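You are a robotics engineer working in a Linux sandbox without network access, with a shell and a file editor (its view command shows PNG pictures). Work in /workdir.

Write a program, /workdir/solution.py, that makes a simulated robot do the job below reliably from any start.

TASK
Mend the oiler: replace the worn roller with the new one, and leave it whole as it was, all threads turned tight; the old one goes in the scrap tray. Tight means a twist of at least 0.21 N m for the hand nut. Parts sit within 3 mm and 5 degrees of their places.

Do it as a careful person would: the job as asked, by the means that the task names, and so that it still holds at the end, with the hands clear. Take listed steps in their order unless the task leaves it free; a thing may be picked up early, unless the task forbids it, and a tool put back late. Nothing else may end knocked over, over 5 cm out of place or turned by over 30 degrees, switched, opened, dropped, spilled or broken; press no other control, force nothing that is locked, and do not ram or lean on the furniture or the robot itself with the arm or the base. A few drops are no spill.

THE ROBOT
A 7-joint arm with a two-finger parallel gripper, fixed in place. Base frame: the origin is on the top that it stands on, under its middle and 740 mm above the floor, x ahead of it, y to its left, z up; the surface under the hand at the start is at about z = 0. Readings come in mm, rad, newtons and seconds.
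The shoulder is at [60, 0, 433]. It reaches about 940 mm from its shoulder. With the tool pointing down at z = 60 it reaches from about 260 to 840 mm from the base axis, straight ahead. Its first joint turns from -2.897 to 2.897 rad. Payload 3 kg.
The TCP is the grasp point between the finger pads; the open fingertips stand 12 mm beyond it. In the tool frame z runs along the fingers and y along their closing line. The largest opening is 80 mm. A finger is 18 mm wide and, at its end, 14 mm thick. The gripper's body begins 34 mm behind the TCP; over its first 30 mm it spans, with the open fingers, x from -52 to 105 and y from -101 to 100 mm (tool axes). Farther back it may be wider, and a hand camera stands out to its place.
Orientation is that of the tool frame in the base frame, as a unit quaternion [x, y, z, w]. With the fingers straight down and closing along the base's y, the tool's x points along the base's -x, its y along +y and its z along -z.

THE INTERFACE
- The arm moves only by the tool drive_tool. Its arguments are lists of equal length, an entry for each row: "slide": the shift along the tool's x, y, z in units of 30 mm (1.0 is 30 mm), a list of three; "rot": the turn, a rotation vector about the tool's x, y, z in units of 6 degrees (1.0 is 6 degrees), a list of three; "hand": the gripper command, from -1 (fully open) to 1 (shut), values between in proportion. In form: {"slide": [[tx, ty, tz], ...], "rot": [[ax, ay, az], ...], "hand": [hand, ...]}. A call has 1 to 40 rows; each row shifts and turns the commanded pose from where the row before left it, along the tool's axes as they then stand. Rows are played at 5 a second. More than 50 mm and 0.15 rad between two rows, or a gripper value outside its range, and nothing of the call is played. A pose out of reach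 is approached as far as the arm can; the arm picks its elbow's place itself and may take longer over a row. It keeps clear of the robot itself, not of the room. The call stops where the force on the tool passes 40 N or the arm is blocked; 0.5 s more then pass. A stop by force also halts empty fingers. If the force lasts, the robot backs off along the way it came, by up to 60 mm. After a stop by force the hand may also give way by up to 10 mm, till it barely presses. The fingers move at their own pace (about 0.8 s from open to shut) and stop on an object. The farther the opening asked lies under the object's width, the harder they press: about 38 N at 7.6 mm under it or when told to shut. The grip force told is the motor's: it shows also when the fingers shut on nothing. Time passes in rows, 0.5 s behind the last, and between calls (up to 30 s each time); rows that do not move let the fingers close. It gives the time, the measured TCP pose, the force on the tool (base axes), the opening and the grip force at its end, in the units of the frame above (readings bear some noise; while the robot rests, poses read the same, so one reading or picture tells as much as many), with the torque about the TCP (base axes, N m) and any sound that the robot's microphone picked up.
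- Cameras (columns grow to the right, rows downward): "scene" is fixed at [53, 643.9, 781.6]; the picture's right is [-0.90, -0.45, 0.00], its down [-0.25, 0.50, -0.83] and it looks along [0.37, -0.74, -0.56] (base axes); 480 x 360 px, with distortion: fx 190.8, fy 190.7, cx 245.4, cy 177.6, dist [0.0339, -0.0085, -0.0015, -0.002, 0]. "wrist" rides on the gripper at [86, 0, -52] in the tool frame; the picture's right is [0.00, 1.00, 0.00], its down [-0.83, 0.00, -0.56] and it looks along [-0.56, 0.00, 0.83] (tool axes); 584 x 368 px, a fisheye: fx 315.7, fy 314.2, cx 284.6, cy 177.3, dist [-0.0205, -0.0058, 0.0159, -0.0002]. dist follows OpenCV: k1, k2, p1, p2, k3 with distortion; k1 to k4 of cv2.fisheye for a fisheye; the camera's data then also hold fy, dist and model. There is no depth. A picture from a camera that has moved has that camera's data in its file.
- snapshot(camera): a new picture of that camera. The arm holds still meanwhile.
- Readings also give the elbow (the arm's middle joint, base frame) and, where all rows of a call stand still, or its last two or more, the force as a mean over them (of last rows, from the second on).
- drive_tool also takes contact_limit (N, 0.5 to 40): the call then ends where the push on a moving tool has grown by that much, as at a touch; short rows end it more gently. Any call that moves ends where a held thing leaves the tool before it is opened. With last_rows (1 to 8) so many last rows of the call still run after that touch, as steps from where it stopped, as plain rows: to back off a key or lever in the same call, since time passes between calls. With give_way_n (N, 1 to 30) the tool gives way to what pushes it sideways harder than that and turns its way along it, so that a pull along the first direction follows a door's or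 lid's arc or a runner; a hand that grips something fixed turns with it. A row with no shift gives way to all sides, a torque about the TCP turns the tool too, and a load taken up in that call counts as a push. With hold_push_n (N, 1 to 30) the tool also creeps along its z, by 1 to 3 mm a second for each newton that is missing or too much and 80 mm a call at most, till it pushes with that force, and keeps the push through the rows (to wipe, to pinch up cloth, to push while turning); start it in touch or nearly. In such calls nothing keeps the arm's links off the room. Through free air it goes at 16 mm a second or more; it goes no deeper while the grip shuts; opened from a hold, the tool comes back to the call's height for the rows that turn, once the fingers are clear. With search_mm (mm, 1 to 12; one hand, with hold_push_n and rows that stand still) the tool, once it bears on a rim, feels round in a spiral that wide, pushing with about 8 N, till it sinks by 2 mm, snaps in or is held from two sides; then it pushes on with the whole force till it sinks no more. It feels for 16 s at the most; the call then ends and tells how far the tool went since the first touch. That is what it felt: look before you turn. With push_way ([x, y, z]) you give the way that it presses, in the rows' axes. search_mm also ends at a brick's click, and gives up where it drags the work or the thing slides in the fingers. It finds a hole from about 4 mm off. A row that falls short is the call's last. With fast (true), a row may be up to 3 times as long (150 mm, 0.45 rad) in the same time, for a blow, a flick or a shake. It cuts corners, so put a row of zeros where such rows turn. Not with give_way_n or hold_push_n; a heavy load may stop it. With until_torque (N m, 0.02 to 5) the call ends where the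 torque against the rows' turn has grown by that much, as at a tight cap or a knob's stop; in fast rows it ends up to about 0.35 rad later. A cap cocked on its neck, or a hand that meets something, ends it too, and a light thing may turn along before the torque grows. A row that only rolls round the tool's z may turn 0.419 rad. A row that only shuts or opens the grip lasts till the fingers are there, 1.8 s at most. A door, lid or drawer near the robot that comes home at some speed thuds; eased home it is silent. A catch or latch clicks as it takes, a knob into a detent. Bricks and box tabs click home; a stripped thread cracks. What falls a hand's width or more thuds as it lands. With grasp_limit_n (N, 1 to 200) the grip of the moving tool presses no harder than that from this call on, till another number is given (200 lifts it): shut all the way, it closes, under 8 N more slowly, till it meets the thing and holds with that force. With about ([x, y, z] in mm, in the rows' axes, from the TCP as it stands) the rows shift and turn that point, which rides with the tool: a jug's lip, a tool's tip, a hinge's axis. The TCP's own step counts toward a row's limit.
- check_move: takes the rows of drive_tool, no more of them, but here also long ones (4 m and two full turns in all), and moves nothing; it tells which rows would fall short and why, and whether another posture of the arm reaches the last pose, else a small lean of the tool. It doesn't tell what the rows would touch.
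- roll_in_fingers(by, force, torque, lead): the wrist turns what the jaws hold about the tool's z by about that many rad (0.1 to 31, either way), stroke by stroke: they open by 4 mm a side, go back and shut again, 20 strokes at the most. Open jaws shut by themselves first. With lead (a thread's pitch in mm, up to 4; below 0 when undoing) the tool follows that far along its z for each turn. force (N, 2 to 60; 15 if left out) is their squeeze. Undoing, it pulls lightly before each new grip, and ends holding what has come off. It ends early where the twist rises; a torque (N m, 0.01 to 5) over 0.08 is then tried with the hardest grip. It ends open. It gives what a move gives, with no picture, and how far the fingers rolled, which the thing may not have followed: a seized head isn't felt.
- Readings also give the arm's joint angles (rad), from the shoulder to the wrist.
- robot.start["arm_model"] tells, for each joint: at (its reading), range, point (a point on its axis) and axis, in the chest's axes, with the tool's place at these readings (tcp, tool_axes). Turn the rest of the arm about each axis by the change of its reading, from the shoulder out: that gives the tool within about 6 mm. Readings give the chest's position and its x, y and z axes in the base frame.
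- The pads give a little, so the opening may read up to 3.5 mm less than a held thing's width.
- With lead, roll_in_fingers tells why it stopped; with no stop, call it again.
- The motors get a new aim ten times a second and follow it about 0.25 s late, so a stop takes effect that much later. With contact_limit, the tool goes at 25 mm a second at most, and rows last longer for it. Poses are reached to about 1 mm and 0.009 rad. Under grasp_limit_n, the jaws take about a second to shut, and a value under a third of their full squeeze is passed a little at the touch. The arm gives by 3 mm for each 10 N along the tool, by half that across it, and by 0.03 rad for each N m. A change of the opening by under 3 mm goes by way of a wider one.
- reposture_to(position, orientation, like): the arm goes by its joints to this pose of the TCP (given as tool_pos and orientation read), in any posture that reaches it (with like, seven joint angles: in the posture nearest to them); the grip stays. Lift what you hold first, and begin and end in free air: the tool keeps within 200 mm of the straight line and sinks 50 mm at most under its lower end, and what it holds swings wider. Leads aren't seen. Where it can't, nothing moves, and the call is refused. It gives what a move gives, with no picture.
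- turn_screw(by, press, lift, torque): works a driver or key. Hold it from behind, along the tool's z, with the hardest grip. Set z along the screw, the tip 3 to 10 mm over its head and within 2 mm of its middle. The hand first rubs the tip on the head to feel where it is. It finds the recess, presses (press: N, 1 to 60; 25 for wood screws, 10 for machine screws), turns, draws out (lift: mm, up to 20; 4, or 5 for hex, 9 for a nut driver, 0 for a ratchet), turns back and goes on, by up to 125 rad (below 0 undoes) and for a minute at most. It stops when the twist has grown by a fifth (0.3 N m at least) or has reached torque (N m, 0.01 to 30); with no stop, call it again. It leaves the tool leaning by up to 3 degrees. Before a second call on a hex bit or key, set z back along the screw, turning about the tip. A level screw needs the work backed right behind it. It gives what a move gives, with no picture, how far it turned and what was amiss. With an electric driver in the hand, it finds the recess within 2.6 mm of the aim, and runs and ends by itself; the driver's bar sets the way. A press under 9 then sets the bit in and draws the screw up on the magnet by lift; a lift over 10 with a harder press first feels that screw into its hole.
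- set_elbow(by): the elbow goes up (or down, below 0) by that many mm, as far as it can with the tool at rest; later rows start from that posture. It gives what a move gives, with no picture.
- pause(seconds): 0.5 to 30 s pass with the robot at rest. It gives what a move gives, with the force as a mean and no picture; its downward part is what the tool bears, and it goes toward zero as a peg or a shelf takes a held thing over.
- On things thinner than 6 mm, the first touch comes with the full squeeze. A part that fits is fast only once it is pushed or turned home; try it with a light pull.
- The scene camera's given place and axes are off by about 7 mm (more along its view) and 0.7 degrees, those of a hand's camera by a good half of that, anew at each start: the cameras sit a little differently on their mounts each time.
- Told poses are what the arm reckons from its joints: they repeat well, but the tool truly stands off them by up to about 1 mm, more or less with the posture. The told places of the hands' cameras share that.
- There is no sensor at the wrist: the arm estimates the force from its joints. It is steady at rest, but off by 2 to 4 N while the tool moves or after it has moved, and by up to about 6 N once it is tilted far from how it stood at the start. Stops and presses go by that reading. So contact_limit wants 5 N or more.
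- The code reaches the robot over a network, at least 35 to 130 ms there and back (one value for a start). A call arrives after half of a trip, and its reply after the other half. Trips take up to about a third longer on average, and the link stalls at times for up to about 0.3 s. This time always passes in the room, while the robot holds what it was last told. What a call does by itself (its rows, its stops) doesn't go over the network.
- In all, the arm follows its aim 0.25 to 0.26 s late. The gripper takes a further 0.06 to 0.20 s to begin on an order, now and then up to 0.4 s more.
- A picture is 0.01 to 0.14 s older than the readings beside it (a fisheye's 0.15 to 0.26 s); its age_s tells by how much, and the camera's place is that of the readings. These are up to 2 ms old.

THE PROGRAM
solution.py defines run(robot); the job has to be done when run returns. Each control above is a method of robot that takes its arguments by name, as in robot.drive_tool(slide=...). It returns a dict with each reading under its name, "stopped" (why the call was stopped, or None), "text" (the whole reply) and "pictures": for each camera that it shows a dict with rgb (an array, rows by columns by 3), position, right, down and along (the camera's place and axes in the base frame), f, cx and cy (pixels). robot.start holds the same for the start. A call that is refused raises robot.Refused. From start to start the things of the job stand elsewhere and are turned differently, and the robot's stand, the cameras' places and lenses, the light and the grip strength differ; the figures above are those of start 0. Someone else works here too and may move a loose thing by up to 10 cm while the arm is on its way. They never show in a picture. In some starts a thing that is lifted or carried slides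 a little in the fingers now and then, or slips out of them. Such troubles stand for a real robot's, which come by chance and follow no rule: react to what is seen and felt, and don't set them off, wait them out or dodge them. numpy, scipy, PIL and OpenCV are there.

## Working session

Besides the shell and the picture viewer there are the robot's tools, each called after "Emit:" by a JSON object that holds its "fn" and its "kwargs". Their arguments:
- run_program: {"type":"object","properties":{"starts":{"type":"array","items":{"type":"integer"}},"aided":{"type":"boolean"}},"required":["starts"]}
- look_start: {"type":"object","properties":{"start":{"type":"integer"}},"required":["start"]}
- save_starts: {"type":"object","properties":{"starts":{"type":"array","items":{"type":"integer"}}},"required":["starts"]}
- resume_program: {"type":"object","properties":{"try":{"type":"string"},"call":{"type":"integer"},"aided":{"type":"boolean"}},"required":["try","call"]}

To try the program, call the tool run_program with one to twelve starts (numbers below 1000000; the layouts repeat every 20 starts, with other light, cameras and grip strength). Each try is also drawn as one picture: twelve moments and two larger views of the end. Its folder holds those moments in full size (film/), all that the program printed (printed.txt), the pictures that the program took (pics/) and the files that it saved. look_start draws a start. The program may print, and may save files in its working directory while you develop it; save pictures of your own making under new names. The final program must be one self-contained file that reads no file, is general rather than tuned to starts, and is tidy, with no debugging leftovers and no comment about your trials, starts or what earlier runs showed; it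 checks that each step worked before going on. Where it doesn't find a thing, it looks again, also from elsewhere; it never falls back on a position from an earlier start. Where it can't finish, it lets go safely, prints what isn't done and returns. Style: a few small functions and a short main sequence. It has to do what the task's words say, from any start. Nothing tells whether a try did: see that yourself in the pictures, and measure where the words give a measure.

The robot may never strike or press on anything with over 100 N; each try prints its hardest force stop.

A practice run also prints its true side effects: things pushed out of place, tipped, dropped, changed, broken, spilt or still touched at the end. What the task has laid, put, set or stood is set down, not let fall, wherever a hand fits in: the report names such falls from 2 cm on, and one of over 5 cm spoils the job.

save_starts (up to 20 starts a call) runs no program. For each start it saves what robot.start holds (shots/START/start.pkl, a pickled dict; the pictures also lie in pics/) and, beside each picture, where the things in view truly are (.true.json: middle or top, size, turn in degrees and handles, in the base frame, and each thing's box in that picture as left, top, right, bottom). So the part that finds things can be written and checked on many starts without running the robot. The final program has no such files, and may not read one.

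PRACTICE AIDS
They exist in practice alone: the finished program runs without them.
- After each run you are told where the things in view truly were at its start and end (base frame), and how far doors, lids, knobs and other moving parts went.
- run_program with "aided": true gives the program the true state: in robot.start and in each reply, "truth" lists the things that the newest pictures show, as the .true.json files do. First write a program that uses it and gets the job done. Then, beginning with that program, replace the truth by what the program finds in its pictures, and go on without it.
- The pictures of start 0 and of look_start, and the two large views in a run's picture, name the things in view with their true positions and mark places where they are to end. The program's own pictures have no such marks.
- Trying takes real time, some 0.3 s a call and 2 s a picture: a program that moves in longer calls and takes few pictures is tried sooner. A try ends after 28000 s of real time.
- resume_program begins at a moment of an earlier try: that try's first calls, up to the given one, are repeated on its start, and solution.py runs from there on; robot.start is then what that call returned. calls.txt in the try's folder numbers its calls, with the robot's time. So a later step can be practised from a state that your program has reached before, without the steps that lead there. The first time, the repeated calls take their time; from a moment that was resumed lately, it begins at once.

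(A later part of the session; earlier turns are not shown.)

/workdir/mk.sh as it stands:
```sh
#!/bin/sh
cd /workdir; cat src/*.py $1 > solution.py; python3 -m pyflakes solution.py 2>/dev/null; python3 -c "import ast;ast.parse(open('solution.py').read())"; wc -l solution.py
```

```bash
cd /workdir; cat src/d_site.py
```

```text
# ---------------------------------------------------------------- the work place

# patch, level: the size of the coloured patch that gives a thing away, and its height over the origin.
# postures: the ways it can lie on the bench, upright first. perches: ways it can come to lie on the oiler.
# turns: those that leave it looking the same. grips: the first suits the oiler.
# play: how it may shift and turn in the fingers. entry: how high over its seat it first meets the posts or studs.
Kind = namedtuple("Kind", "shape colour patch level postures turns perches width grips play seat entry",
                  defaults=[None] * 6)
LEAN = 26
SPARE_GRIPS = [hand_pose(x, lean=lean, roll=roll) @ pose(z=-6 - abs(roll) / 9)
               for roll in (0, 12, -12, 22, -22) for lean in (LEAN, 12, 0, -10) for x in (0, -22, 22, -40, 40)
               if abs(lean * roll) < 400]
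SPARE_GRIPS += [hand_pose(x, lean=lean, roll=roll) @ pose(z=-6 - abs(roll) / 6)
                for x in (22, 40, 48) for lean in (LEAN, 35, 44) for roll in (0, 12, -12, 22, -22)]
FELT = Kind(ROLLER, "cream", patch=(104, 40), level=0, turns=(0, 180),
            postures=[pose(z=21), pose(z=28, pitch=7), pose(z=28, pitch=-7)]
            + [pose(z=19.7, roll=roll) for roll in (72, 84, -84, -72)],
            perches=[pose(z=z, pitch=pitch) for z in (55, 85, 115) for pitch in (0, 20, -20)],
            width=39.7, grips=[hand_pose(-34, 0, 6.5, 0, LEAN)] + SPARE_GRIPS, play=(4, 0.5, 2, 3, 3, 0.5),
            seat=pose(z=37), entry=86)
HAND_NUT = Kind(NUT, "red", patch=(29, 24), level=2, turns=(0, 45, -45, 90, -90, 135, -135, 180),
                postures=[pose(z=10.5), pose(z=4.6, roll=180)] + [pose(0, 0, 13.2, 30 * k, 90) for k in range(12)],
                perches=[pose(x, 0, 125) for x in range(-90, 91, 15)],
                width=27.1, grips=[hand_pose(z=5.5, lean=lean) for lean in (0, -25, 44)],
                play=(2, 0.5, 0.7, 0.5, 2, 0.01), seat=pose(80, 0, 124.5), entry=12.5)
OIL_BAR = Kind(BAR, "metal", patch=(184, 47), level=-26, turns=(0, 180),
               postures=[pose(z=35), pose(z=44, pitch=6), pose(z=44, pitch=-6)]
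               + [pose(0, y * side, 17.6, roll=100 * side) for y in (0, -14, -26) for side in SIDES],
               perches=[pose(x, 0, 155, pitch=pitch) for x in (0, 15, -15) for pitch in (0, 8, -8)],
               grips=[hand_pose(0, 0, 1, 0, LEAN), hand_pose(z=2)] + [hand_pose(0, 0, 0, 90, a) for a in (0, -25, 30)],
               width=29.8, play=(2, 0.5, 2, 0.5, 3, 3), seat=pose(z=137), entry=24)
KINDS = {
    "first nut": HAND_NUT._replace(seat=pose(-80, 0, 124.5)),
    "second nut": HAND_NUT,
    "oil bar": OIL_BAR,
    "pressure roller": FELT._replace(colour="blue", grips=[hand_pose(-5, 0, 6.5, 0, 8)] + SPARE_GRIPS,
                                     seat=pose(z=79), entry=44),
    "worn roller": FELT._replace(colour="brown"),
    "new roller": FELT,
    "scrap tray": Kind(TRAY, "red", patch=(190, 120), level=30, turns=(0, 180), postures=[pose()]),
}
NUTS = ("first nut", "second nut")
CELL, CELLS = 5, 260
LEVELS = (280, 230, 180, 140, 110, 85, 65, 50, 38, 26, 14, 0)


def facing(T, turns, heading=None):
    """Of a symmetric thing's poses, the one nearest to a heading; by default, one that suits the wrist."""
    heading = bearing(T[:3, 3] - SHOULDER) + 30 if heading is None else heading
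    return max((T @ pose(yaw=turn) for turn in turns), key=lambda T: T[:, 0] @ pose(yaw=heading)[:, 0])


def rest(name):
    """The height of a thing's origin when it stands upright on the bench."""
    return KINDS[name].postures[0][2, 3]


def held_by_end(in_hand):
    return norm(in_hand[:3, 3]) > 48


def locate_lying(view, name, guess):
    """Locate a thing that lies on the bench much as guessed: flat, rolling on its rim, or leaning on something."""
    shape, axes = KINDS[name].shape, abs(inv(guess) @ footing(guess))[:3, :3]
    flat, rolling, leaning = (4, 4, 0.5, 0.2, 0.2, 2), (4, 4, 0.5, 5, 0.2, 6), (4, 4, 2.5, 4, 3, 4)
    shift, turn = np.split(np.array(flat if tilt(guess) < 2 else rolling if shape is NUT else leaning), 2)
    return locate(view, shape, guess, np.r_[axes @ shift, axes @ turn])


def find_posture(view, name, ground):
    """Of the ways that a thing can lie at a place, the one that fits the picture best, and its support.

    From above, an upturned nut shows all the edges of an upright one and more, so it wins a close call.
    """
    fits = [locate_lying(view, name, ground @ posture) for posture in KINDS[name].postures]
    return max(fits, key=lambda fit: fit[1] + 0.03 * (fit is fits[0]) + 0.2 * (fit[1] > 0.7 and tilt(fit[0]) > 160))


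def widened(heights, margin):
    disc = cv2.getStructuringElement(cv2.MORPH_ELLIPSE, (2 * round(abs(margin) / CELL) + 1,) * 2)
    return (cv2.dilate if margin > 0 else cv2.erode)(heights, disc)


class Site:
    """What is known of the oiler, the loose things and the room around them."""

    def __init__(self, robot):
        self.arm = Arm(robot)
        self.correction = np.eye(4)
        self.oiler = None
        self.relief, self.votes = np.full((CELLS, CELLS), LEVELS[0], np.float32), np.zeros((CELLS, CELLS))
        self.seated = ["worn roller", "pressure roller", "oil bar", "first nut", "second nut"]
        self.loose, self.slack, self.barred = {}, dict.fromkeys(KINDS, 0), []
        self.held, self.in_hand, self.gauged = None, None, False

    def seat(self, name):
        return self.oiler @ KINDS[name].seat

    def on_oiler(self, name):
        return name in self.seated or name in self.loose and self.loose[name][2, 3] > rest(name) + 20

    def holds(self):
        return self.held is not None and self.arm.gap > 8 and self.arm.reply["finger_force"] > 5

    def assembly(self, without=None):
        return sum((shifted(KINDS[name].shape, KINDS[name].seat[:3, 3]) for name in self.seated if name != without),
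                   FRAME)

    def things(self, without=None):
        return [(self.assembly(), self.oiler)] + [(KINDS[name].shape, T) for name, T in self.loose.items()
                                                  if name != without]

    # ---- pictures

    def look(self):
        """Take a picture; if a thing is held, measure how it lies in the hand and blank it out."""
        picture = self.arm.robot.snapshot(camera="wrist")["pictures"]["wrist"]
        view = View(picture, self.arm.gap, self.arm.tool)
        view.mount(self.correction)
        self.camera_in_tool = inv(view.tool) @ view.camera
        if self.held:
            self.gauge(view)
        return view

    def gauge(self, view):
        """A held thing may have slid, or swung about the line between the fingers."""
        if not self.holds():
            raise Mishap("it slipped out of the fingers")
        kind, fits = KINDS[self.held], []
        for swing, widen in [(0, 1), (0, 3)] + [(swing * side, 2) for swing in (10, 22, 35, 50) for side in SIDES]:
            fits.append(locate(view, kind.shape, view.tool @ pose(pitch=swing) @ self.in_hand,
                               widen * np.array(kind.play)))
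            if fits[-1][1] > 0.65:
                break
        place, support = max(fits, key=lambda fit: fit[1] + 0.1 * (fit is fits[0]))
        self.gauged = support > 0.55
        if self.gauged:
            self.in_hand = inv(view.tool) @ place
        view.blind |= view.silhouette(kind.shape, view.tool @ self.in_hand, 4)

    def viewpoint(self, point, heading, lean, distance):
        """The hand pose from which the camera looks straight at a point."""
        camera = hand_pose(heading=heading, lean=lean) @ self.camera_in_tool
        return hand_pose(*(point - camera[:3, 3] - distance * camera[:3, 2]), heading, lean)

    def look_at(self, point, distance, turns=(0,), leans=(LEAN, 10, -5)):
        """Look from the first free viewpoint; turns count from the direction away from the robot."""
        if not self.held:
            self.arm.unwind()
        for further, lean, turn in product((0, 100, 200), leans, turns):
            goal = self.viewpoint(point, bearing(point - SHOULDER) + turn, lean, distance + further)
            if self.headroom(goal, self.hand_points()) > 15 and self.arm.can_reach(goal):
                self.travel(goal)
                break
        return self.look()

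    def look_across(self, point, distance, leans):
        """Look at a point of the oiler from one of its long sides."""
        side = bearing(facing(self.oiler, (90, -90))[:, 0]) - bearing(point - SHOULDER)
        return self.look_at(point, distance, (side, side + 180), leans)

    def spot_oiler(self, view):
        """Two red nuts, as far apart as the studs, with the oiler's outline under them."""
        nuts = [T[:3, 3] for T, length, width, _ in view.patches("red", 127) if 17 < width and length < 42]
        fits = [locate(view, self.assembly(), pose(*(a + b)[:2] / 2, yaw=bearing(a - b)), (5, 5, 5, 0.5, 0.5, 2))
                for a, b in combinations(nuts, 2) if abs(norm(a - b) - 160) < 14]
        T, support = max(fits, key=lambda fit: fit[1], default=(None, 0))
        return facing(pose(*T[:2, 3], yaw=bearing(T[:, 0])), (0, 180)) if support > 0.45 else None

    def spot(self, name, view):
        """The pose on the bench in which the picture best shows a loose thing, and its support."""
        kind = KINDS[name]
        others = [T[:2, 3] for other, T in self.loose.items() if other != name and KINDS[other].shape is kind.shape]
        fits = [find_posture(view, name, facing(footing(T), kind.turns))
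                for T, *size, bench in view.patches(kind.colour, rest(name) + kind.level)
                if np.allclose(size, kind.patch, rtol=0.22, atol=(5, 10)) and bench > 0.3
                and all(norm(T[:2, 3] - other) > 15 for other in others)]
        return max(fits, key=lambda fit: fit[1], default=(None, 0))

    def search(self, name):
        """Look for a loose thing where it last was, then in widening rounds; then look closely at how it lies."""
        last = self.loose.get(name, self.oiler)[:3, 3] * [1, 1, 0]
        rounds = [last + radius * pose(yaw=yaw)[:3, 0]
                  for radius, yaws in ((170, 90), (400, 45)) for yaw in range(0, 360, yaws)]
        for point, distance, turn in [(last, 260, 0), (last, 400, -80)] + [(point, 380, 0) for point in rounds]:
            place, support = self.spot(name, self.look_at(point, distance, (turn, 80)))
            if support > 0.5:
                self.loose[name] = place
                view = self.look_at(place[:3, 3], 110 + KINDS[name].patch[0], (0, 70, -70, 140), (0, LEAN))
                closer, close_support = find_posture(view, name, footing(place))
                if close_support > 0.6 or support > 0.68:
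                    self.loose[name] = closer if close_support > 0.6 else place
                    return
        self.loose[name] = pose(*last)
        raise Mishap(f"the {name} was not found")

    def find_perch(self, name):
        """The pose of a part that has fallen onto the oiler and stayed there, or None."""
        kind, top, spread = KINDS[name], raised(self.oiler, 80)[:3, 3], np.array([6, 8, 10, 8, 8, 5])
        views = [self.look_across(top, 330, (LEAN, 10)), self.look_across(top, 230, (-10, 5))]

        def fit(perch):
            T = locate(views[0], kind.shape, self.oiler @ perch, spread)[0]
            T = refine(views, kind.shape, T, spread / 2, (10, 6, 4, 3, 2))
            return T, min(min(view.shows(kind.shape, T), view.share_of(kind.colour, kind.shape[:1], T))
                          for view in views)

        fits = [(T, support) for T, support in map(fit, kind.perches)
                if support > 0.58 and all(norm((T - self.seat(other))[:3, 3]) > 12 for other in self.seated)]
        return max(fits, key=lambda fit: fit[1], default=[None])[0]

    # ---- room

    def cell(self, points):
        index = np.rint((points[..., :2] - self.oiler[:2, 3]) / CELL + CELLS / 2).astype(int).clip(0, CELLS - 1)
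        return index[..., 0], index[..., 1]

    def carve(self, views):
        """Map how high unknown things may stand: there is air wherever the bench shows through.

        Bench that most pictures do not show may lie under a roof, and proves nothing.
        """
        ground = self.oiler[:2, 3] + CELL * (np.indices((CELLS, CELLS)).transpose(1, 2, 0) - CELLS / 2)

        def sight(view, level):
            clear = np.any([view.colours["wood"]] + [view.silhouette(*thing, 5) for thing in self.things()], 0)
            points = np.dstack([ground, np.full((CELLS, CELLS), level)])
            return view.lookup(cv2.medianBlur(np.uint8(clear), 3) > 0, view.pixels(apply(inv(view.camera), points)))

        for free, seen in (sight(view, 0) for view in views):
            self.votes += seen * np.where(free, 2, -3)
        for view, level in product(views, LEVELS):
            eye, height = view.camera[:2, 3], view.camera[2, 3]
            behind = eye + (ground - eye) * height / max(1, height - level)
            free = np.all(sight(view, level), 0) & (self.votes[self.cell(behind)] > 0)
            self.relief[free] = np.minimum(self.relief[free], level)

    def heights(self, margin, without=None):
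        """The height of everything on the bench, widened by a margin; one below zero trims the unknown things."""
        known = np.zeros_like(self.relief)
        for shape, place in self.things(without):
            points = apply(place, cloud(shape, 4))
            np.maximum.at(known, self.cell(points), points[:, 2])
        heights = np.maximum(widened(self.relief, margin), widened(known, max(margin, 0)))
        return np.where(heights > 0, heights + 3, -10)

    def distance_to(self, cells, points):
        return CELL * cv2.distanceTransform(np.uint8(~cells), cv2.DIST_L2, 3)[self.cell(points)]

    def hand_points(self, gap=None):
        """Points on the hand and on what it holds; a thing held near its end, or not made out, may swing."""
        points = [hand_cloud(self.arm.opening if gap is None else gap, 12), cloud(WRIST, 30)]
        if self.held:
            swings = [0] if self.gauged and not held_by_end(self.in_hand) else range(-40, 41, 20)
            points += [apply(pose(pitch=swing) @ self.in_hand, cloud(KINDS[self.held].shape, 12)) for swing in swings]
        return np.vstack(points)

    def headroom(self, tools, points, margin=10, without=None):
        """How far the points, riding on each hand pose, stay above what is under them."""
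        points = apply(np.array(tools), points)
        return (points[..., 2] - self.heights(margin, without)[self.cell(points)]).min(-1)

    def can_reach(self, goal):
        """Whether the arm gets to a pose with its forearm clear, and has not been stopped on its way there before."""
        return (all(norm(step_between(goal, T)) > 25 for T in self.barred)
                and self.headroom(wrist(goal), cloud(FOREARM, 20), -40) > -8 and self.arm.can_reach(goal))

    def travel(self, goal):
        """Go up, across over everything in the way, and down to the goal. A held thing is carried low."""
        low, high = sorted([self.arm.aim[2, 3], goal[2, 3]])
        start, above = (within_reach(raised(T, high - T[2, 3])) for T in (self.arm.aim, goal))
        route = [start] + path(start, above, 20)
        lifts = maximum_filter1d(12 - self.headroom(route, self.hand_points(), 15), 5)
        if self.held:
            lifts = np.minimum(np.maximum.accumulate(lifts), np.maximum.accumulate(lifts[::-1])[::-1])
            self.arm.go(*map(raised, route, lifts.clip(low - high)), goal, step=25)
        else:
            self.arm.go(*(raised(T, max(0, *lifts)) for T in (start, above)), goal)


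# ---------------------------------------------------------------- the survey

def find_oiler(site):
    """Turn the camera about; failing that, try again from above the bench that was seen."""
    arm = site.arm
    spot = arm.tool[:3, 3]
    for _ in range(3):
        bench = [spot[:2]]
        for turn in (None, 0, 70, -70, -110, 150):
            if turn is not None:
                arm.go(hand_pose(*spot[:2], 430, bearing(spot - SHOULDER) + turn, 10))
            view = site.look()
            site.oiler = site.spot_oiler(view)
            if site.oiler is not None:
                return
            bench += list(view.on_level(np.argwhere(view.colours["wood"])[::100, ::-1], 0))
        middle = np.median(bench, 0) - SHOULDER[:2]
        spot = SHOULDER + np.r_[middle * np.clip(norm(middle), 400, 550) / norm(middle), 0]
    raise Mishap("the oiler was not found")


def calibrate(site, views):
    """Fit the oiler's place and the camera's true seat on the hand to several pictures; tell whether they agree."""
    shape, spread = site.assembly(), np.array([3, 3, 6, 0.6, 0.6, 0.6, 10, 10, 0.5, 0.05, 0.05, 3])
    corners = cloud(shape[:3], 300)
    sightings = [inv(view.camera) @ locate(view, shape, site.oiler, (12, 12, 8, 1, 1, 2))[0] for view in views]

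    def in_camera(view, numbers):
        return inv(view.camera @ nudge(numbers[:6])) @ site.oiler @ nudge(numbers[6:])

    def misfit(numbers):
        return np.r_[np.ravel([view.pixels(apply(in_camera(view, numbers), corners)) - view.pixels(apply(T, corners))
                               for view, T in zip(views, sightings)]) / 4, numbers / spread / 3]

    rough = least_squares(misfit, np.zeros(12), loss="cauchy").x
    numbers = align(views, shape, in_camera, spread, (10, 6, 4, 3, 2, 2), start=rough)
    if np.median([view.shows(shape, view.camera @ in_camera(view, numbers)) for view in views]) < 0.5:
        return False
    site.correction, site.oiler = nudge(numbers[:6]), site.oiler @ nudge(numbers[6:])
    for view in views:
        view.mount(site.correction)
    return True


def circle(site):
    """Pictures of the oiler from all round, far and near."""
    top, radial = raised(site.oiler, 110)[:3, 3], bearing(site.oiler[:3, 3] - SHOULDER)
    site.arm.go(raised(site.arm.aim, 20))
    for turn, lean, distance in ((-85, 25, 360), (0, 25, 360), (85, 25, 360), (170, 25, 360),
                                 (160, 5, 230), (70, 34, 190), (-10, 0, 220), (-80, 10, 210)):
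        goal = site.viewpoint(top, radial + turn, lean, distance)
        if site.arm.can_reach(goal):
            site.arm.go(goal)
            yield site.look()


def survey(site):
    """Find the oiler, the new roller and the tray, and map the free room."""
    for _ in range(3):
        find_oiler(site)
        views = list(circle(site))
        if calibrate(site, views):
            break
    else:
        raise Mishap("the oiler's outline does not fit the pictures")
    for name, view in product(("new roller", "scrap tray"), views):
        if name not in site.loose and (sighting := site.spot(name, view))[1] > 0.5:
            site.loose[name] = sighting[0]
    site.carve(views)
    for name in {"new roller", "scrap tray"} - set(site.loose):
        site.search(name)
```

```bash
cd /workdir; cat src/b_view.py dev/debug.py dev/exp_drop.py; ls runs | tail -30; cat dev/ctx.sh
```

```text
# ---------------------------------------------------------------- seeing

def bench_hue(warm, yellow):
    """The bench's colour: the commonest of the wooden hues, with the warmer ones counting for more."""
    counts, *edges = np.histogram2d(warm.ravel(), yellow.ravel(), (45, 55), ((-0.05, 0.4), (0.1, 0.65)))
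    counts = cv2.GaussianBlur(counts, (0, 0), 1.5) * np.exp(12 * np.minimum(edges[0][1:, None], 0.28))
    return [ticks[k:k + 2].mean() for ticks, k in zip(edges, np.unravel_index(counts.argmax(), counts.shape))]


class View:
    """One picture of the hand camera. Colours are judged against that of the bench."""

    def __init__(self, picture, gap, tool):
        self.lens, self.gap, self.tool = picture, gap, tool
        self.told = pose(*picture["position"])
        axes = np.array([picture[name] for name in ("right", "down", "along")]).T
        self.told[:3, :3] = Rotation.from_matrix(axes).as_matrix()
        self.smooth = cv2.GaussianBlur(picture["rgb"].astype(np.float32), (0, 0), 0.9)
        self.tone = np.log(self.smooth + 45)
        self.mount(np.eye(4))

    def mount(self, correction):
        """Take the camera to sit off its told place by this much."""
        self.camera = self.told @ correction
        self.blind = self.silhouette(fingers(self.gap), self.tool, 3)

    def pixels(self, points):
        """Where points, given in the camera's axes, lie in the picture."""
        lens = self.lens
        off_axis = np.hypot(points[..., 0], points[..., 1]) + 1e-9
        angle = np.minimum(np.arctan2(off_axis, points[..., 2]), 1.4)
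        scale = angle * np.polyval([*lens["dist"][::-1], 1], angle ** 2) / off_axis
        return points[..., :2] * scale[..., None] * [lens["f"], lens["fy"]] + [lens["cx"], lens["cy"]]

    def on_level(self, pixels, height):
        """Where the rays through these pixels meet a level plane."""
        lens = self.lens
        matrix = np.array([[lens["f"], 0, lens["cx"]], [0, lens["fy"], lens["cy"]], [0, 0, 1]])
        flat = cv2.fisheye.undistortPoints(pixels.reshape(-1, 1, 2).astype(float), matrix, np.array(lens["dist"]))
        rays = np.c_[flat[:, 0], np.ones(len(flat))] @ self.camera[:3, :3].T
        drop = (height - self.camera[2, 3]) / np.minimum(rays[:, 2:], -1e-3)
        return self.camera[:2, 3] + rays[:, :2] * drop

    def lookup(self, image, pixels, *layer):
        """The image's values at these pixels, and which of the pixels are in plain sight."""
        exact = np.rint(pixels).astype(int)
        inside = np.clip(exact, 2, np.array(image.shape[1::-1]) - 3)
        index = inside[..., 1], inside[..., 0]
        return image[index + layer], (exact == inside).all(-1) & ~self.blind[index]

    def silhouette(self, shape, place, margin):
        mask = np.zeros(self.tone.shape[:2], np.uint8)
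        for solid in shape:
            pixels = self.pixels(apply(inv(self.camera) @ place, cloud([solid], solid.half.max() / 2)))
            cv2.fillConvexPoly(mask, cv2.convexHull(np.rint(pixels).astype(np.int32)), 1)
        return cv2.dilate(mask, np.ones((2 * margin + 1,) * 2, np.uint8)) > 0

    @cached_property
    def colours(self):
        red, green, blue = np.log(cv2.GaussianBlur(self.smooth, (0, 0), 0.8) + 4).transpose(2, 0, 1)
        warm, yellow = red - green, green - blue
        usual_warm, usual_yellow = bench_hue(warm, yellow)
        warm, yellow = warm - usual_warm, yellow - usual_yellow
        light = green - np.median(np.r_[green[np.hypot(warm, yellow) < 0.07], 4.8])
        bleached = (warm < -0.07) & (warm > -0.36) & (yellow > -0.6)
        return {"wood": (warm > -0.07) & (warm < 0.13) & (yellow > -0.12) & (yellow < 0.2) & (light > -0.9),
                "red": (warm > 0.25) & (yellow < 0.2), "blue": yellow < -0.65,
                "cream": bleached & (light > -0.25), "metal": (bleached & (light > -0.8)) | (yellow > 0.25),
                "brown": (light < -0.6) & (warm > -0.15) & (warm < 0.2) & (yellow > -0.3) & (yellow < 0.2)}

    def patches(self, colour, height):
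        """Each patch of a colour, taken to lie at this height: its pose, length, width and share of bench around."""
        mask = cv2.morphologyEx(np.uint8(self.colours[colour] & ~self.blind), cv2.MORPH_OPEN, np.ones((3, 3)))
        for rim in cv2.findContours(mask, cv2.RETR_EXTERNAL, cv2.CHAIN_APPROX_NONE)[0]:
            if len(rim) > 14:
                rim = rim[:, 0]
                (x, y), sides, yaw = cv2.minAreaRect(np.float32(self.on_level(rim, height)))
                outward = rim - rim.mean(0)
                wood, seen = self.lookup(self.colours["wood"] | self.colours["red"],
                                         rim + 8 * outward / norm(outward, axis=1)[:, None].clip(1))
                yield (pose(x, y, height, yaw + 90 * (sides[1] > sides[0])), max(sides), min(sides),
                       (wood & seen).sum() / (seen.sum() + 1))

    def share_of(self, colour, shape, place):
        """How much of a shape's silhouette has this colour."""
        inside = self.silhouette(shape, place, 0) & ~self.blind
        return (inside & self.colours[colour]).sum() / (inside.sum() + 1)

    def project_edges(self, in_camera, points, tangents):
        pixels = self.pixels(apply(in_camera, points))
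        normals = (self.pixels(apply(in_camera, points + 0.1 * tangents)) - pixels)[..., ::-1] * [1, -1]
        return pixels, normals / (norm(normals, axis=-1, keepdims=True) + 1e-9)

    @cached_property
    def edge_distance(self):
        """For each pixel and each of eight directions, how far off the nearest such edge is."""
        tone = cv2.GaussianBlur(self.tone - 0.6 * self.tone.mean(2, keepdims=True), (0, 0), 0.9)
        dx, dy = (cv2.Sobel(tone, cv2.CV_32F, *order) / 8 for order in ((1, 0), (0, 1)))
        angle = np.arctan2(2 * (dx * dy).sum(2), (dx * dx - dy * dy).sum(2)) / 2
        strength = 1e4 * np.sqrt((dx * dx + dy * dy).sum(2))
        edges = cv2.Canny(*((strength * f(angle)).astype(np.int16) for f in (np.cos, np.sin)),
                          110, 180, L2gradient=True) > 0
        return np.dstack([cv2.distanceTransform(
            np.uint8(~(edges & (np.cos(2 * (angle - k * np.pi / 8)) > 0.75))), cv2.DIST_L2, 3) for k in range(8)])

    def support(self, in_camera, points, tangents, tolerance):
        """The share of an outline that lies on edges of the picture, for one pose or many."""
        pixels, normals = self.project_edges(in_camera, points, tangents)
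        direction = np.rint(np.arctan2(normals[..., 1], normals[..., 0]) * 8 / np.pi).astype(int) % 8
        distance, seen = self.lookup(self.edge_distance, pixels, direction)
        hits = np.exp(-0.5 * (distance / tolerance) ** 2) * seen
        return hits.sum(-1) / (seen.sum(-1) + 0.1 * (~seen).sum(-1) + 1)

    def shows(self, shape, place, around=()):
        """The share of a shape's outline that the picture shows at this place."""
        in_camera = inv(self.camera) @ place
        return self.support(in_camera, *outline(shape, in_camera, around), 2)

    def match_edges(self, in_camera, shape, around, reach):
        """For the shape's edge points: the picture's nearest edge, its normal, and a weight."""
        points, tangents = outline(shape, in_camera, around)
        pixels, normals = self.project_edges(in_camera, points, tangents)
        seen = self.lookup(self.blind, pixels)[1]
        points, pixels, normals = points[seen], pixels[seen], normals[seen]
        if not seen.any():
            return points, pixels, normals, np.zeros(0)
        offsets = np.arange(-reach - 1.5, reach + 1.6, 0.5)
        scan = pixels[:, None] + offsets[:, None] * normals[:, None]
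        beside = normals[:, None, ::-1] * [1, -1]
        tone = sum(cv2.remap(self.tone, np.float32(scan + k * beside), None, cv2.INTER_LINEAR,
                             borderMode=cv2.BORDER_REPLICATE) for k in (-1.5, 0, 1.5)) / 3
        change = tone[:, 2:] - tone[:, :-2]
        change = norm(change - 0.6 * change.mean(2, keepdims=True), axis=2)
        before, here, after, offsets = change[:, :-2], change[:, 1:-1], change[:, 2:], offsets[2:-2]
        peaks = here * (here >= before) * (here >= after)
        best = (np.minimum(peaks, 0.12) * np.exp(-(offsets / reach) ** 2)).argmax(1)
        index = np.arange(len(points)), best
        finer = (before - after)[index] / np.minimum((before - 2 * here + after)[index], -1e-9)
        found = pixels + (offsets[best] + 0.25 * np.clip(finer, -1, 1))[:, None] * normals
        return points, found, normals, np.clip((peaks[index] - 0.014) / 0.04, 0, 1)


def align(views, shape, in_camera, spread, reaches, around=(), start=0):
    """The numbers, each likely within its spread, for which in_camera(view, numbers) fits the edges."""
    numbers = start / spread
    for reach in reaches:
        matches = [view.match_edges(in_camera(view, numbers * spread), shape, around, reach) for view in views]

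        def misfit(numbers):
            gaps = np.concatenate([
                weights * ((view.pixels(apply(in_camera(view, numbers * spread), points)) - found) * normals).sum(1)
                for view, (points, found, normals, weights) in zip(views, matches)])
            return np.r_[np.sign(gaps) * np.sqrt(np.log1p((4 * gaps / reach) ** 2)) * reach / 6, numbers]

        numbers = least_squares(misfit, numbers, max_nfev=12).x
    return numbers * spread


def refine(views, shape, place, spread, reaches, around=()):
    """The pose close to a place that fits the edges of the pictures."""
    return place @ nudge(align(views, shape, lambda view, step: inv(view.camera) @ place @ nudge(step),
                               spread, reaches, around))


def locate(view, shape, guess, spread, around=()):
    """The pose near the guess that best fits the picture, and the share of its outline that is found."""
    spread, random = np.array(spread, float), np.random.default_rng(0)
    start = inv(view.camera) @ guess
    points, tangents = outline(shape, start, around)
    sparse = slice(None, None, len(points) // 250 + 1)
    blur = 150 * spread[:3].max() / norm(start[:3, 3])
    best = np.zeros((1, 6))
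    for scale in (1, 0.5, 0.25, 0.12, 0.06):
        trials = np.r_[best, random.choice(best, 900) + scale * random.normal(size=(900, 6))]
        scores = view.support(start @ nudge(trials * spread), points[sparse], tangents[sparse], max(1.5, blur * scale))
        best = trials[np.argsort(0.004 * (trials ** 2).sum(1) - scores)[:25]]
    found = refine([view], shape, view.camera @ start @ nudge(best[0] * spread), spread, (5, 3, 2, 2), around)
    return found, view.shows(shape, found, around)


# ======== practice wrapper
import pickle as _pk, time as _tm, builtins as _bi, traceback as _tb
np.set_printoptions(suppress=True,precision=2,linewidth=250)
_S={'n':0,'t0':_tm.time(),'truth':None,'calls':0,'log':open('log.txt','w')}
def _l(*a): _bi.print(*a,file=_S['log']); _S['log'].flush()
def print(*a): _bi.print(*a); _l('PRINT',*a)
class _Spy:
    def __init__(s,r): s._r=r; s.start=r.start; s.Refused=r.Refused; s.last=r.start
    def __getattr__(s,k):
        f=getattr(s._r,k)
        def g(**kw):
            r=f(**kw); _S['calls']+=1
            if k=='snapshot':
                _S['truth']=r.get('truth'); p=dict(r['pictures'][kw['camera']]); p['truth']=r.get('truth'); p['gap']=s.last['finger_gap']
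                p['T']=pose(*s.last['tool_pos']); p['T'][:3,:3]=Rotation.from_quat(s.last['orientation']).as_matrix()
                st=_S.get('site')
                if st: p['state']={a:getattr(st,a,None) for a in('correction','oiler','seated','loose','held','in_hand','slack')}
                p['rgb']=cv2.imencode('.webp',p['rgb'],[cv2.IMWRITE_WEBP_QUALITY,101])[1]
                _pk.dump(p,open(f"v{_S['n']:03d}.pkl",'wb')); _l(f"       PIC {_S['n']}"); _S['n']+=1
            elif k=='check_move':
                if 'would fall short' in r['text']: _l('       check:',r['text'][:110])
            else:
                s.last=r; o={a:b for a,b in kw.items() if a not in('slide','rot','hand')}
                _l(f"{r['clock']:6.1f} #{_S['calls']} {k[:5]} n{len(kw.get('hand',[]))}",*o.values(),r['tool_pos'],'F',r['wrist_force'],'Tz',r['torque'][2],'gap',r['finger_gap'],r['finger_force'],(r['stopped'] or '')[:90],('OUT' if 'out of reach' in r['text'] else ''),'q37',r['joint angles'][2],r['joint angles'][6],np.round(r['joint angles'],1) if k!='drive_tool' or len(kw['hand'])>12 else '',[l[:150] for l in r['text'].split('\n') if 'sound' in l or 'heard' in l or 'rolled' in l or 'first touch' in l] or '')
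            return r
        return g
def _p(T): return None if T is None else np.r_[T[:3,3],Rotation.from_matrix(T[:3,:3]).as_euler('ZYX',degrees=True)]
def _truth(name):
    name={'first nut':'hand nut','second nut':'hand nut'}.get(name,name)
    return [(t.get('centre'),t.get('yaw'),t.get('tilt')) for t in _S['truth'] or [] if t['name']==name]
_locate=locate
def locate(view,shape,guess,spread,*a):
    T,q=_locate(view,shape,guess,spread,*a); nm={id(ROLLER):'ROLLER',id(BAR):'BAR',id(NUT):'NUT',id(TRAY):'TRAY'}.get(id(shape),'oiler')
    _S.setdefault('fits',[]).append((_S['n']-1,nm,guess,T,q,spread)); _pk.dump(_S['fits'],open('fits.pkl','wb'))
    if not _S.get('quiet'): _l('       locate',nm,_p(T),'moved',step_between(guess,T),'q',round(q,2))
    return T,q
_init=Site.__init__
def _i(s,r): _init(s,r); _S['site']=s
Site.__init__=_i
_gauge=Site.gauge
def _g(site,view):
    _gauge(site,view); _l('       INHAND',site.held,step_between(inv(KINDS[site.held].grips[0]),site.in_hand),'oil',_p(inv(site.oiler)@site.arm.tool@site.in_hand),'truth',_truth(site.held) or '')
Site.gauge=_g
def _wrap(fn):
    f=globals().get(fn)
    if f is None: return
    def g(site,*a,**k):
        _l('==',fn,[x for x in a if isinstance(x,str)],f"real {_tm.time()-_S['t0']:.0f}")
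        try: r=f(site,*a,**k)
        except Mishap as e: _l('!! MISHAP in',fn,':',e); raise
        if fn=='calibrate': _l('   FIX',step_between(np.eye(4),site.correction),'OILER',_p(site.oiler))
        if fn=='survey': _l('   LOOSE',{n:_p(T) for n,T in site.loose.items()}); _pk.dump((site.relief,site.oiler[:2,3]-CELL*CELLS/2,site.heights(5)),open('relief.pkl','wb'))
        if fn in('is_seated','off_seat'): _l('   SEATED',r)
        return r
    g.__name__=fn; globals()[fn]=g
for _f in 'find_oiler calibrate survey take park enter line_up hang_in slip_on unscrew is_seated off_seat tighten straddle recover persist'.split(): _wrap(_f)
_ho=height_over
def height_over(site,seat):
    h=_ho(site,seat); _l('   HEIGHT',round(h,1),'part',_p(inv(seat)@site.arm.tool@site.in_hand)); return h
_ti=tighten
def tighten(site,name):
    _ti(site,name)
    if not VERIFY: return
    arm=site.arm
    def yaw():
        site.look(); s=site.seat(name)[:2,3]
        return [(t[0][2],t[1]) for t in _truth(name) if norm(t[0][:2]-s)<10]
    y0=yaw(); straddle(site,name); arm.grip(0); arm.play([arm.aim]*3); t0=arm.reply['torque'][2]
    arm.spin(60); arm.play([arm.aim]*3); t1=arm.reply['torque'][2]; arm.grip(40); arm.play([arm.aim]*3); t2=arm.reply['torque'][2]; arm.feel(30,15)
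    _l('   VERIFY',y0,yaw(),t0,t1,t2)
_fp=find_posture
def find_posture(view,name,ground):
    _S['quiet']=1; T,q=_fp(view,name,ground); _S['quiet']=0
    _l('   POSTURE',name,_p(T),round(q,2),'truth',_truth(name)); return T,q
VERIFY=True
_run=run
def run(robot):
    try: _run(_Spy(robot))
    except Exception: _l(_tb.format_exc()); raise
    _bi.print('END real',round(_tm.time()-_S['t0']),'cpu',round(_tm.process_time()))


VERIFY=False
_play=Arm.play
_D={'done':set(),'rs':None}
def _dp(arm,poses,**opt):
    site=_S.get('site')
    if site is not None and getattr(site,'held',None) and not opt and len(poses)>2 and site.holds() and arm.opening==0:
        if _D['rs'] is None: _D['rs']=np.random.default_rng(int(abs(site.oiler[0,3])*1000)%99991+SEED)
        rs=_D['rs']; key=(site.held,_D.get('step'))
        q=[(inv(site.oiler)@T@site.in_hand)[:3,3] for T in poses]
        idx=[i for i,p in enumerate(q) if abs(p[0])<105 and abs(p[1])<35]
        if idx and key not in _D['done']:
            _D['done'].add(key)
            if rs.random()<ODDS:
                i=rs.choice(idx); _play(arm,poses[:i+1])
                arm.opening=arm.gap+10; _play(arm,[arm.aim]); arm.opening=0; _play(arm,[arm.aim])
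                _l('DROP',key,_p(inv(site.oiler)@arm.tool@site.in_hand),arm.tool[:3,3].round(1).tolist(),'gap',arm.gap); _bi.print('DROP',key)
                _l(arm.tool[:3,3].round(1).tolist(),'held thing left')
                return False
    return _play(arm,poses,**opt)
Arm.play=_dp
_pe=persist
def persist(site,step,name):
    _D['step']=step.__name__; return _pe(site,step,name)
SEED,ODDS=1,0.35
026_start72
026_start74
026_start76
026_start78
026_start81
027_start72
028_start65
028_start66
028_start67
028_start69
028_start72
028_start74
028_start76
028_start78
028_start81
028_start82
028_start83
028_start84
029_start85
029_start86
029_start87
029_start88
029_start89
029_start90
029_start91
029_start92
029_start93
029_start94
029_start95
029_start96
#!/bin/sh
# ctx.sh run pattern occurrence before after width
grep -v "check:" /workdir/runs/$1/log.txt | sed 's/stopped in row \([0-9]*\): the force on the tool changed by.*q37/CONTACT@\1 q37/; s/  */ /g; s/; the commanded.*q37/ q37/' > /tmp/l.txt
n=$(grep -n -F "$2" /tmp/l.txt | sed -n "${3:-1}p" | cut -d: -f1); sed -n "$((n-${4:-10})),$((n+${5:-10}))p" /tmp/l.txt | cut -c1-${6:-200}
```

```bash
cd /workdir; ./mk.sh dev/debug.py; cp -r src src_029; grep -n "stopped on its way" runs/029_start91/printed.txt | head -3; grep -n "stopped on its way" runs/029_start90/printed.txt | head -3
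```

```text
1423 solution.py
2:The oil bar: the arm was stopped on its way.
4:The pressure roller: the arm was stopped on its way.
6:The new roller: the arm was stopped on its way.
2:The pressure roller: the arm was stopped on its way.
4:The worn roller: the arm was stopped on its way.
6:The worn roller: the arm was stopped on its way.
```

```bash
cd /workdir; cat runs/029_start91/printed.txt; cat runs/029_start90/printed.txt; dev/ctx.sh 029_start91 "PRINT The oil bar: the arm was stopped" 3 22 22 260
```

```text
DROP ('oil bar', 'lay_aside')
The oil bar: the arm was stopped on its way.
DROP ('pressure roller', 'lay_aside')
The pressure roller: the arm was stopped on its way.
DROP ('new roller', 'fit')
The new roller: the arm was stopped on its way.
The new roller: something lies in the way.
The new roller: it stuck on the way down.
DROP ('pressure roller', 'fit')
The pressure roller: the arm was stopped on its way.
The pressure roller: it did not sit right.
The oil bar: the arm was stopped on its way.
The oil bar: the arm was stopped on its way.
The oil bar: the arm was stopped on its way.
The oil bar: the arm was stopped on its way.
The oil bar: the arm was stopped on its way.
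The oil bar: the arm was stopped on its way.
The oil bar: the arm was stopped on its way.
The oil bar: the arm was stopped on its way.
Stopped: the oil bar could not be dealt with. Not done: fit oil bar, screw_on second nut, screw_on first nut
END real 1033 cpu 131
DROP ('pressure roller', 'lay_aside')
The pressure roller: the arm was stopped on its way.
DROP ('worn roller', 'scrap')
The worn roller: the arm was stopped on its way.
The worn roller: something lies in the way.
The worn roller: the arm was stopped on its way.
The worn roller: the arm was stopped on its way.
The worn roller: the arm was stopped on its way.
The worn roller: the arm was stopped on its way.
The worn roller: the arm was stopped on its way.
The worn roller: the arm was stopped on its way.
Stopped: the worn roller could not be dealt with. Not done: scrap worn roller, fit new roller, fit pressure roller, fit oil bar, screw_on second nut, screw_on first nut
END real 1099 cpu 110
== take ['oil bar'] real 837
 768.2 #416 drive n7 [362.5, 62.3, 419.8] F [-0.5, -1.4, -0.7] Tz 0.16 gap 58.5 0.0 q37 -0.269 1.332 
 770.8 #417 repos n0 [481.6083179398823, 84.53653792238708, 420.0000000000001] [-0.09878142455616974, 0.995109154898423, 6.048617769896451e-18, 6.093286206742907e-17] [np.float64(0.1978855636369894), 0, 0, 2, 0, 1.1, 0] [481.4, 84.9, 420.0] F [-0.7, -0.1, 0.8]
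 775.0 #421 drive n14 [291.1, 144.9, 260.9] F [0.3, 0.3, -0.5] Tz 0.14 gap 58.5 0.1 OUT q37 -1.101 0.581 [ 1.4 -0.9 -1.1 3. -1. 0.9 0.6] 
!! MISHAP in take : the arm was stopped on its way
PRINT The oil bar: the arm was stopped on its way.
== recover ['oil bar'] real 843
 776.0 #422 drive n1 [291.1, 144.8, 260.9] F [0.4, 0.1, -0.4] Tz 0.09 gap 73.5 0.1 q37 -1.101 0.581 
 777.5 #423 drive n5 25 [291.9, 145.1, 271.0] F [0.2, -0.9, -1.0] Tz -0.02 gap 73.5 0.1 q37 -1.061 0.567 
 778.9 #424 drive n4 [291.9, 144.7, 419.8] F [-1.1, -0.2, 0.6] Tz 0.1 gap 73.5 0.0 q37 -0.684 0.504 
 781.1 #425 repos n0 [424.3095195986408, 228.42629868254568, 420.0] [-0.2763770604382068, 0.9610492809755053, 1.692321412117023e-17, 5.884729628847589e-17] [np.float64(0.5600445592248483), 0, 0, 2, 0, 1.1, 0] [424.6, 228.2, 420.0] F [0.1, -0.4, 0.0] Tz 0.11 ga
 784.1 #427 drive n12 [308.7, 156.2, 163.5] F [0.4, -0.5, 1.8] Tz -0.02 gap 73.5 0.0 q37 0.129 0.016 
 PIC 63
 POSTURE oil bar [292.28 145.1 35.19 37.38 -0.08 -0.07] 0.96 truth [([292.0, 145.0, 24.0], -143.0, 0)]
 792.4 #430 drive n25 [363.8, 134.9, 219.0] F [-0.6, 0.5, 1.0] Tz 0.04 gap 73.5 0.0 q37 -0.339 -2.482 [ 0.7 -0.2 -0.3 2.9 -0.1 0.4 -2.5] 
 PIC 64
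 POSTURE oil bar [291.77 145.16 35.23 37.39 -0.04 0.03] 0.86 truth [([292.0, 145.0, 24.0], -143.0, 0)]
== take ['oil bar'] real 866
 797.5 #432 drive n6 [363.2, 134.7, 419.9] F [0.3, -0.6, 0.2] Tz 0.04 gap 73.5 0.1 q37 -0.239 -2.433 
 801.4 #433 repos n0 [453.1405619631571, 174.1852420249576, 420.0] [-0.20702611349959596, 0.9783354170882563, 1.2676693361859842e-17, 5.990576685148119e-17] [np.float64(0.41706847114165585), 0, 0, 2, 0, 1.1, 0] [453.3, 174.2, 419.6] F [0.6, 0.0, 0.7] Tz 0.24 g
 805.4 #437 drive n13 [290.7, 146.2, 259.6] F [1.6, -0.6, 2.0] Tz 0.1 gap 73.5 0.0 OUT q37 -1.101 0.581 [ 1.4 -0.9 -1.1 3. -1. 0.9 0.6] 
!! MISHAP in take : the arm was stopped on its way
PRINT The oil bar: the arm was stopped on its way.
== recover ['oil bar'] real 873
 806.4 #438 drive n1 [291.6, 145.2, 259.5] F [1.0, -0.6, 1.6] Tz 0.11 gap 79.9 0.1 q37 -1.103 0.578 
 807.9 #439 drive n5 25 [291.7, 145.9, 269.7] F [1.6, -1.1, 1.0] Tz -0.02 gap 79.9 0.0 q37 -1.063 0.565 
 809.3 #440 drive n4 [290.6, 145.9, 419.4] F [0.0, -0.6, 1.1] Tz 0.15 gap 79.9 0.1 q37 -0.681 0.504 
 811.5 #441 repos n0 [423.21532250871803, 230.16218085273695, 420.0] [-0.27866934121651926, 0.9603871085483973, 1.7063575837065595e-17, 5.880674992130881e-17] [np.float64(0.5648165718781096), 0, 0, 2, 0, 1.1, 0] [423.5, 230.1, 419.7] F [1.4, 0.8, 0.7] Tz 0.13 
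 814.5 #443 drive n12 [309.3, 156.0, 163.3] F [0.2, 1.7, 0.4] Tz 0.18 gap 79.9 0.0 q37 0.126 0.024 
 PIC 65
 POSTURE oil bar [292.4 145.17 35.28 37.39 -0.29 0. ] 0.96 truth [([292.0, 145.0, 24.0], -143.0, 0)]
 823.2 #446 drive n25 [365.1, 134.6, 218.4] F [-0.1, 0.7, -1.2] Tz 0.13 gap 79.9 0.1 q37 -0.342 -2.487 [ 0.7 -0.2 -0.3 2.9 -0.1 0.4 -2.5] 
 PIC 66
 POSTURE oil bar [291.51 145.27 34.78 37.4 -0.08 -0.01] 0.86 truth [([292.0, 145.0, 24.0], -143.0, 0)]
== take ['oil bar'] real 896
 827.9 #448 drive n6 [363.9, 134.9, 420.6] F [1.5, -0.4, -1.0] Tz 0.11 gap 79.9 0.0 q37 -0.237 -2.431 
 831.9 #449 repos n0 [453.2275246964942, 173.98883246078782, 420.0] [-0.20678175019420572, 0.9783870950634115, 1.266173042487108e-17, 5.990893121482422e-17] [np.float64(0.4165689352031621), 0, 0, 2, 0, 1.1, 0] [452.9, 173.8, 420.0] F [-1.2, -0.7, -0.5] Tz 0.21
 835.9 #453 drive n13 [292.8, 145.4, 259.9] F [0.8, 0.8, 0.5] Tz 0.19 gap 79.9 0.0 OUT q37 -1.101 0.569 [ 1.4 -0.9 -1.1 3. -1. 0.9 0.6] 
!! MISHAP in take : the arm was stopped on its way
PRINT The oil bar: the arm was stopped on its way.
== recover ['oil bar'] real 904
 836.6 #454 drive n1 [292.6, 145.4, 260.0] F [1.0, 1.0, 0.1] Tz 0.18 gap 79.9 0.0 q37 -1.1 0.569 
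 838.2 #455 drive n5 25 [292.7, 144.9, 269.6] F [0.7, 0.6, -1.8] Tz 0.01 gap 79.9 0.1 q37 -1.063 0.555 
 839.5 #456 drive n4 [292.4, 145.1, 419.9] F [0.7, 1.3, -0.8] Tz 0.01 gap 79.9 0.2 q37 -0.681 0.492 
 841.8 #457 repos n0 [424.70955566151986, 227.7870496959314, 419.99999999999994] [-0.2755342470979135, 0.9612912559033219, 1.6871606688196786e-17, 5.886211297951711e-17] [np.float64(0.5582908360522425), 0, 0, 2, 0, 1.1, 0] [425.1, 228.0, 419.3] F [-1.1, -1.2, 
```

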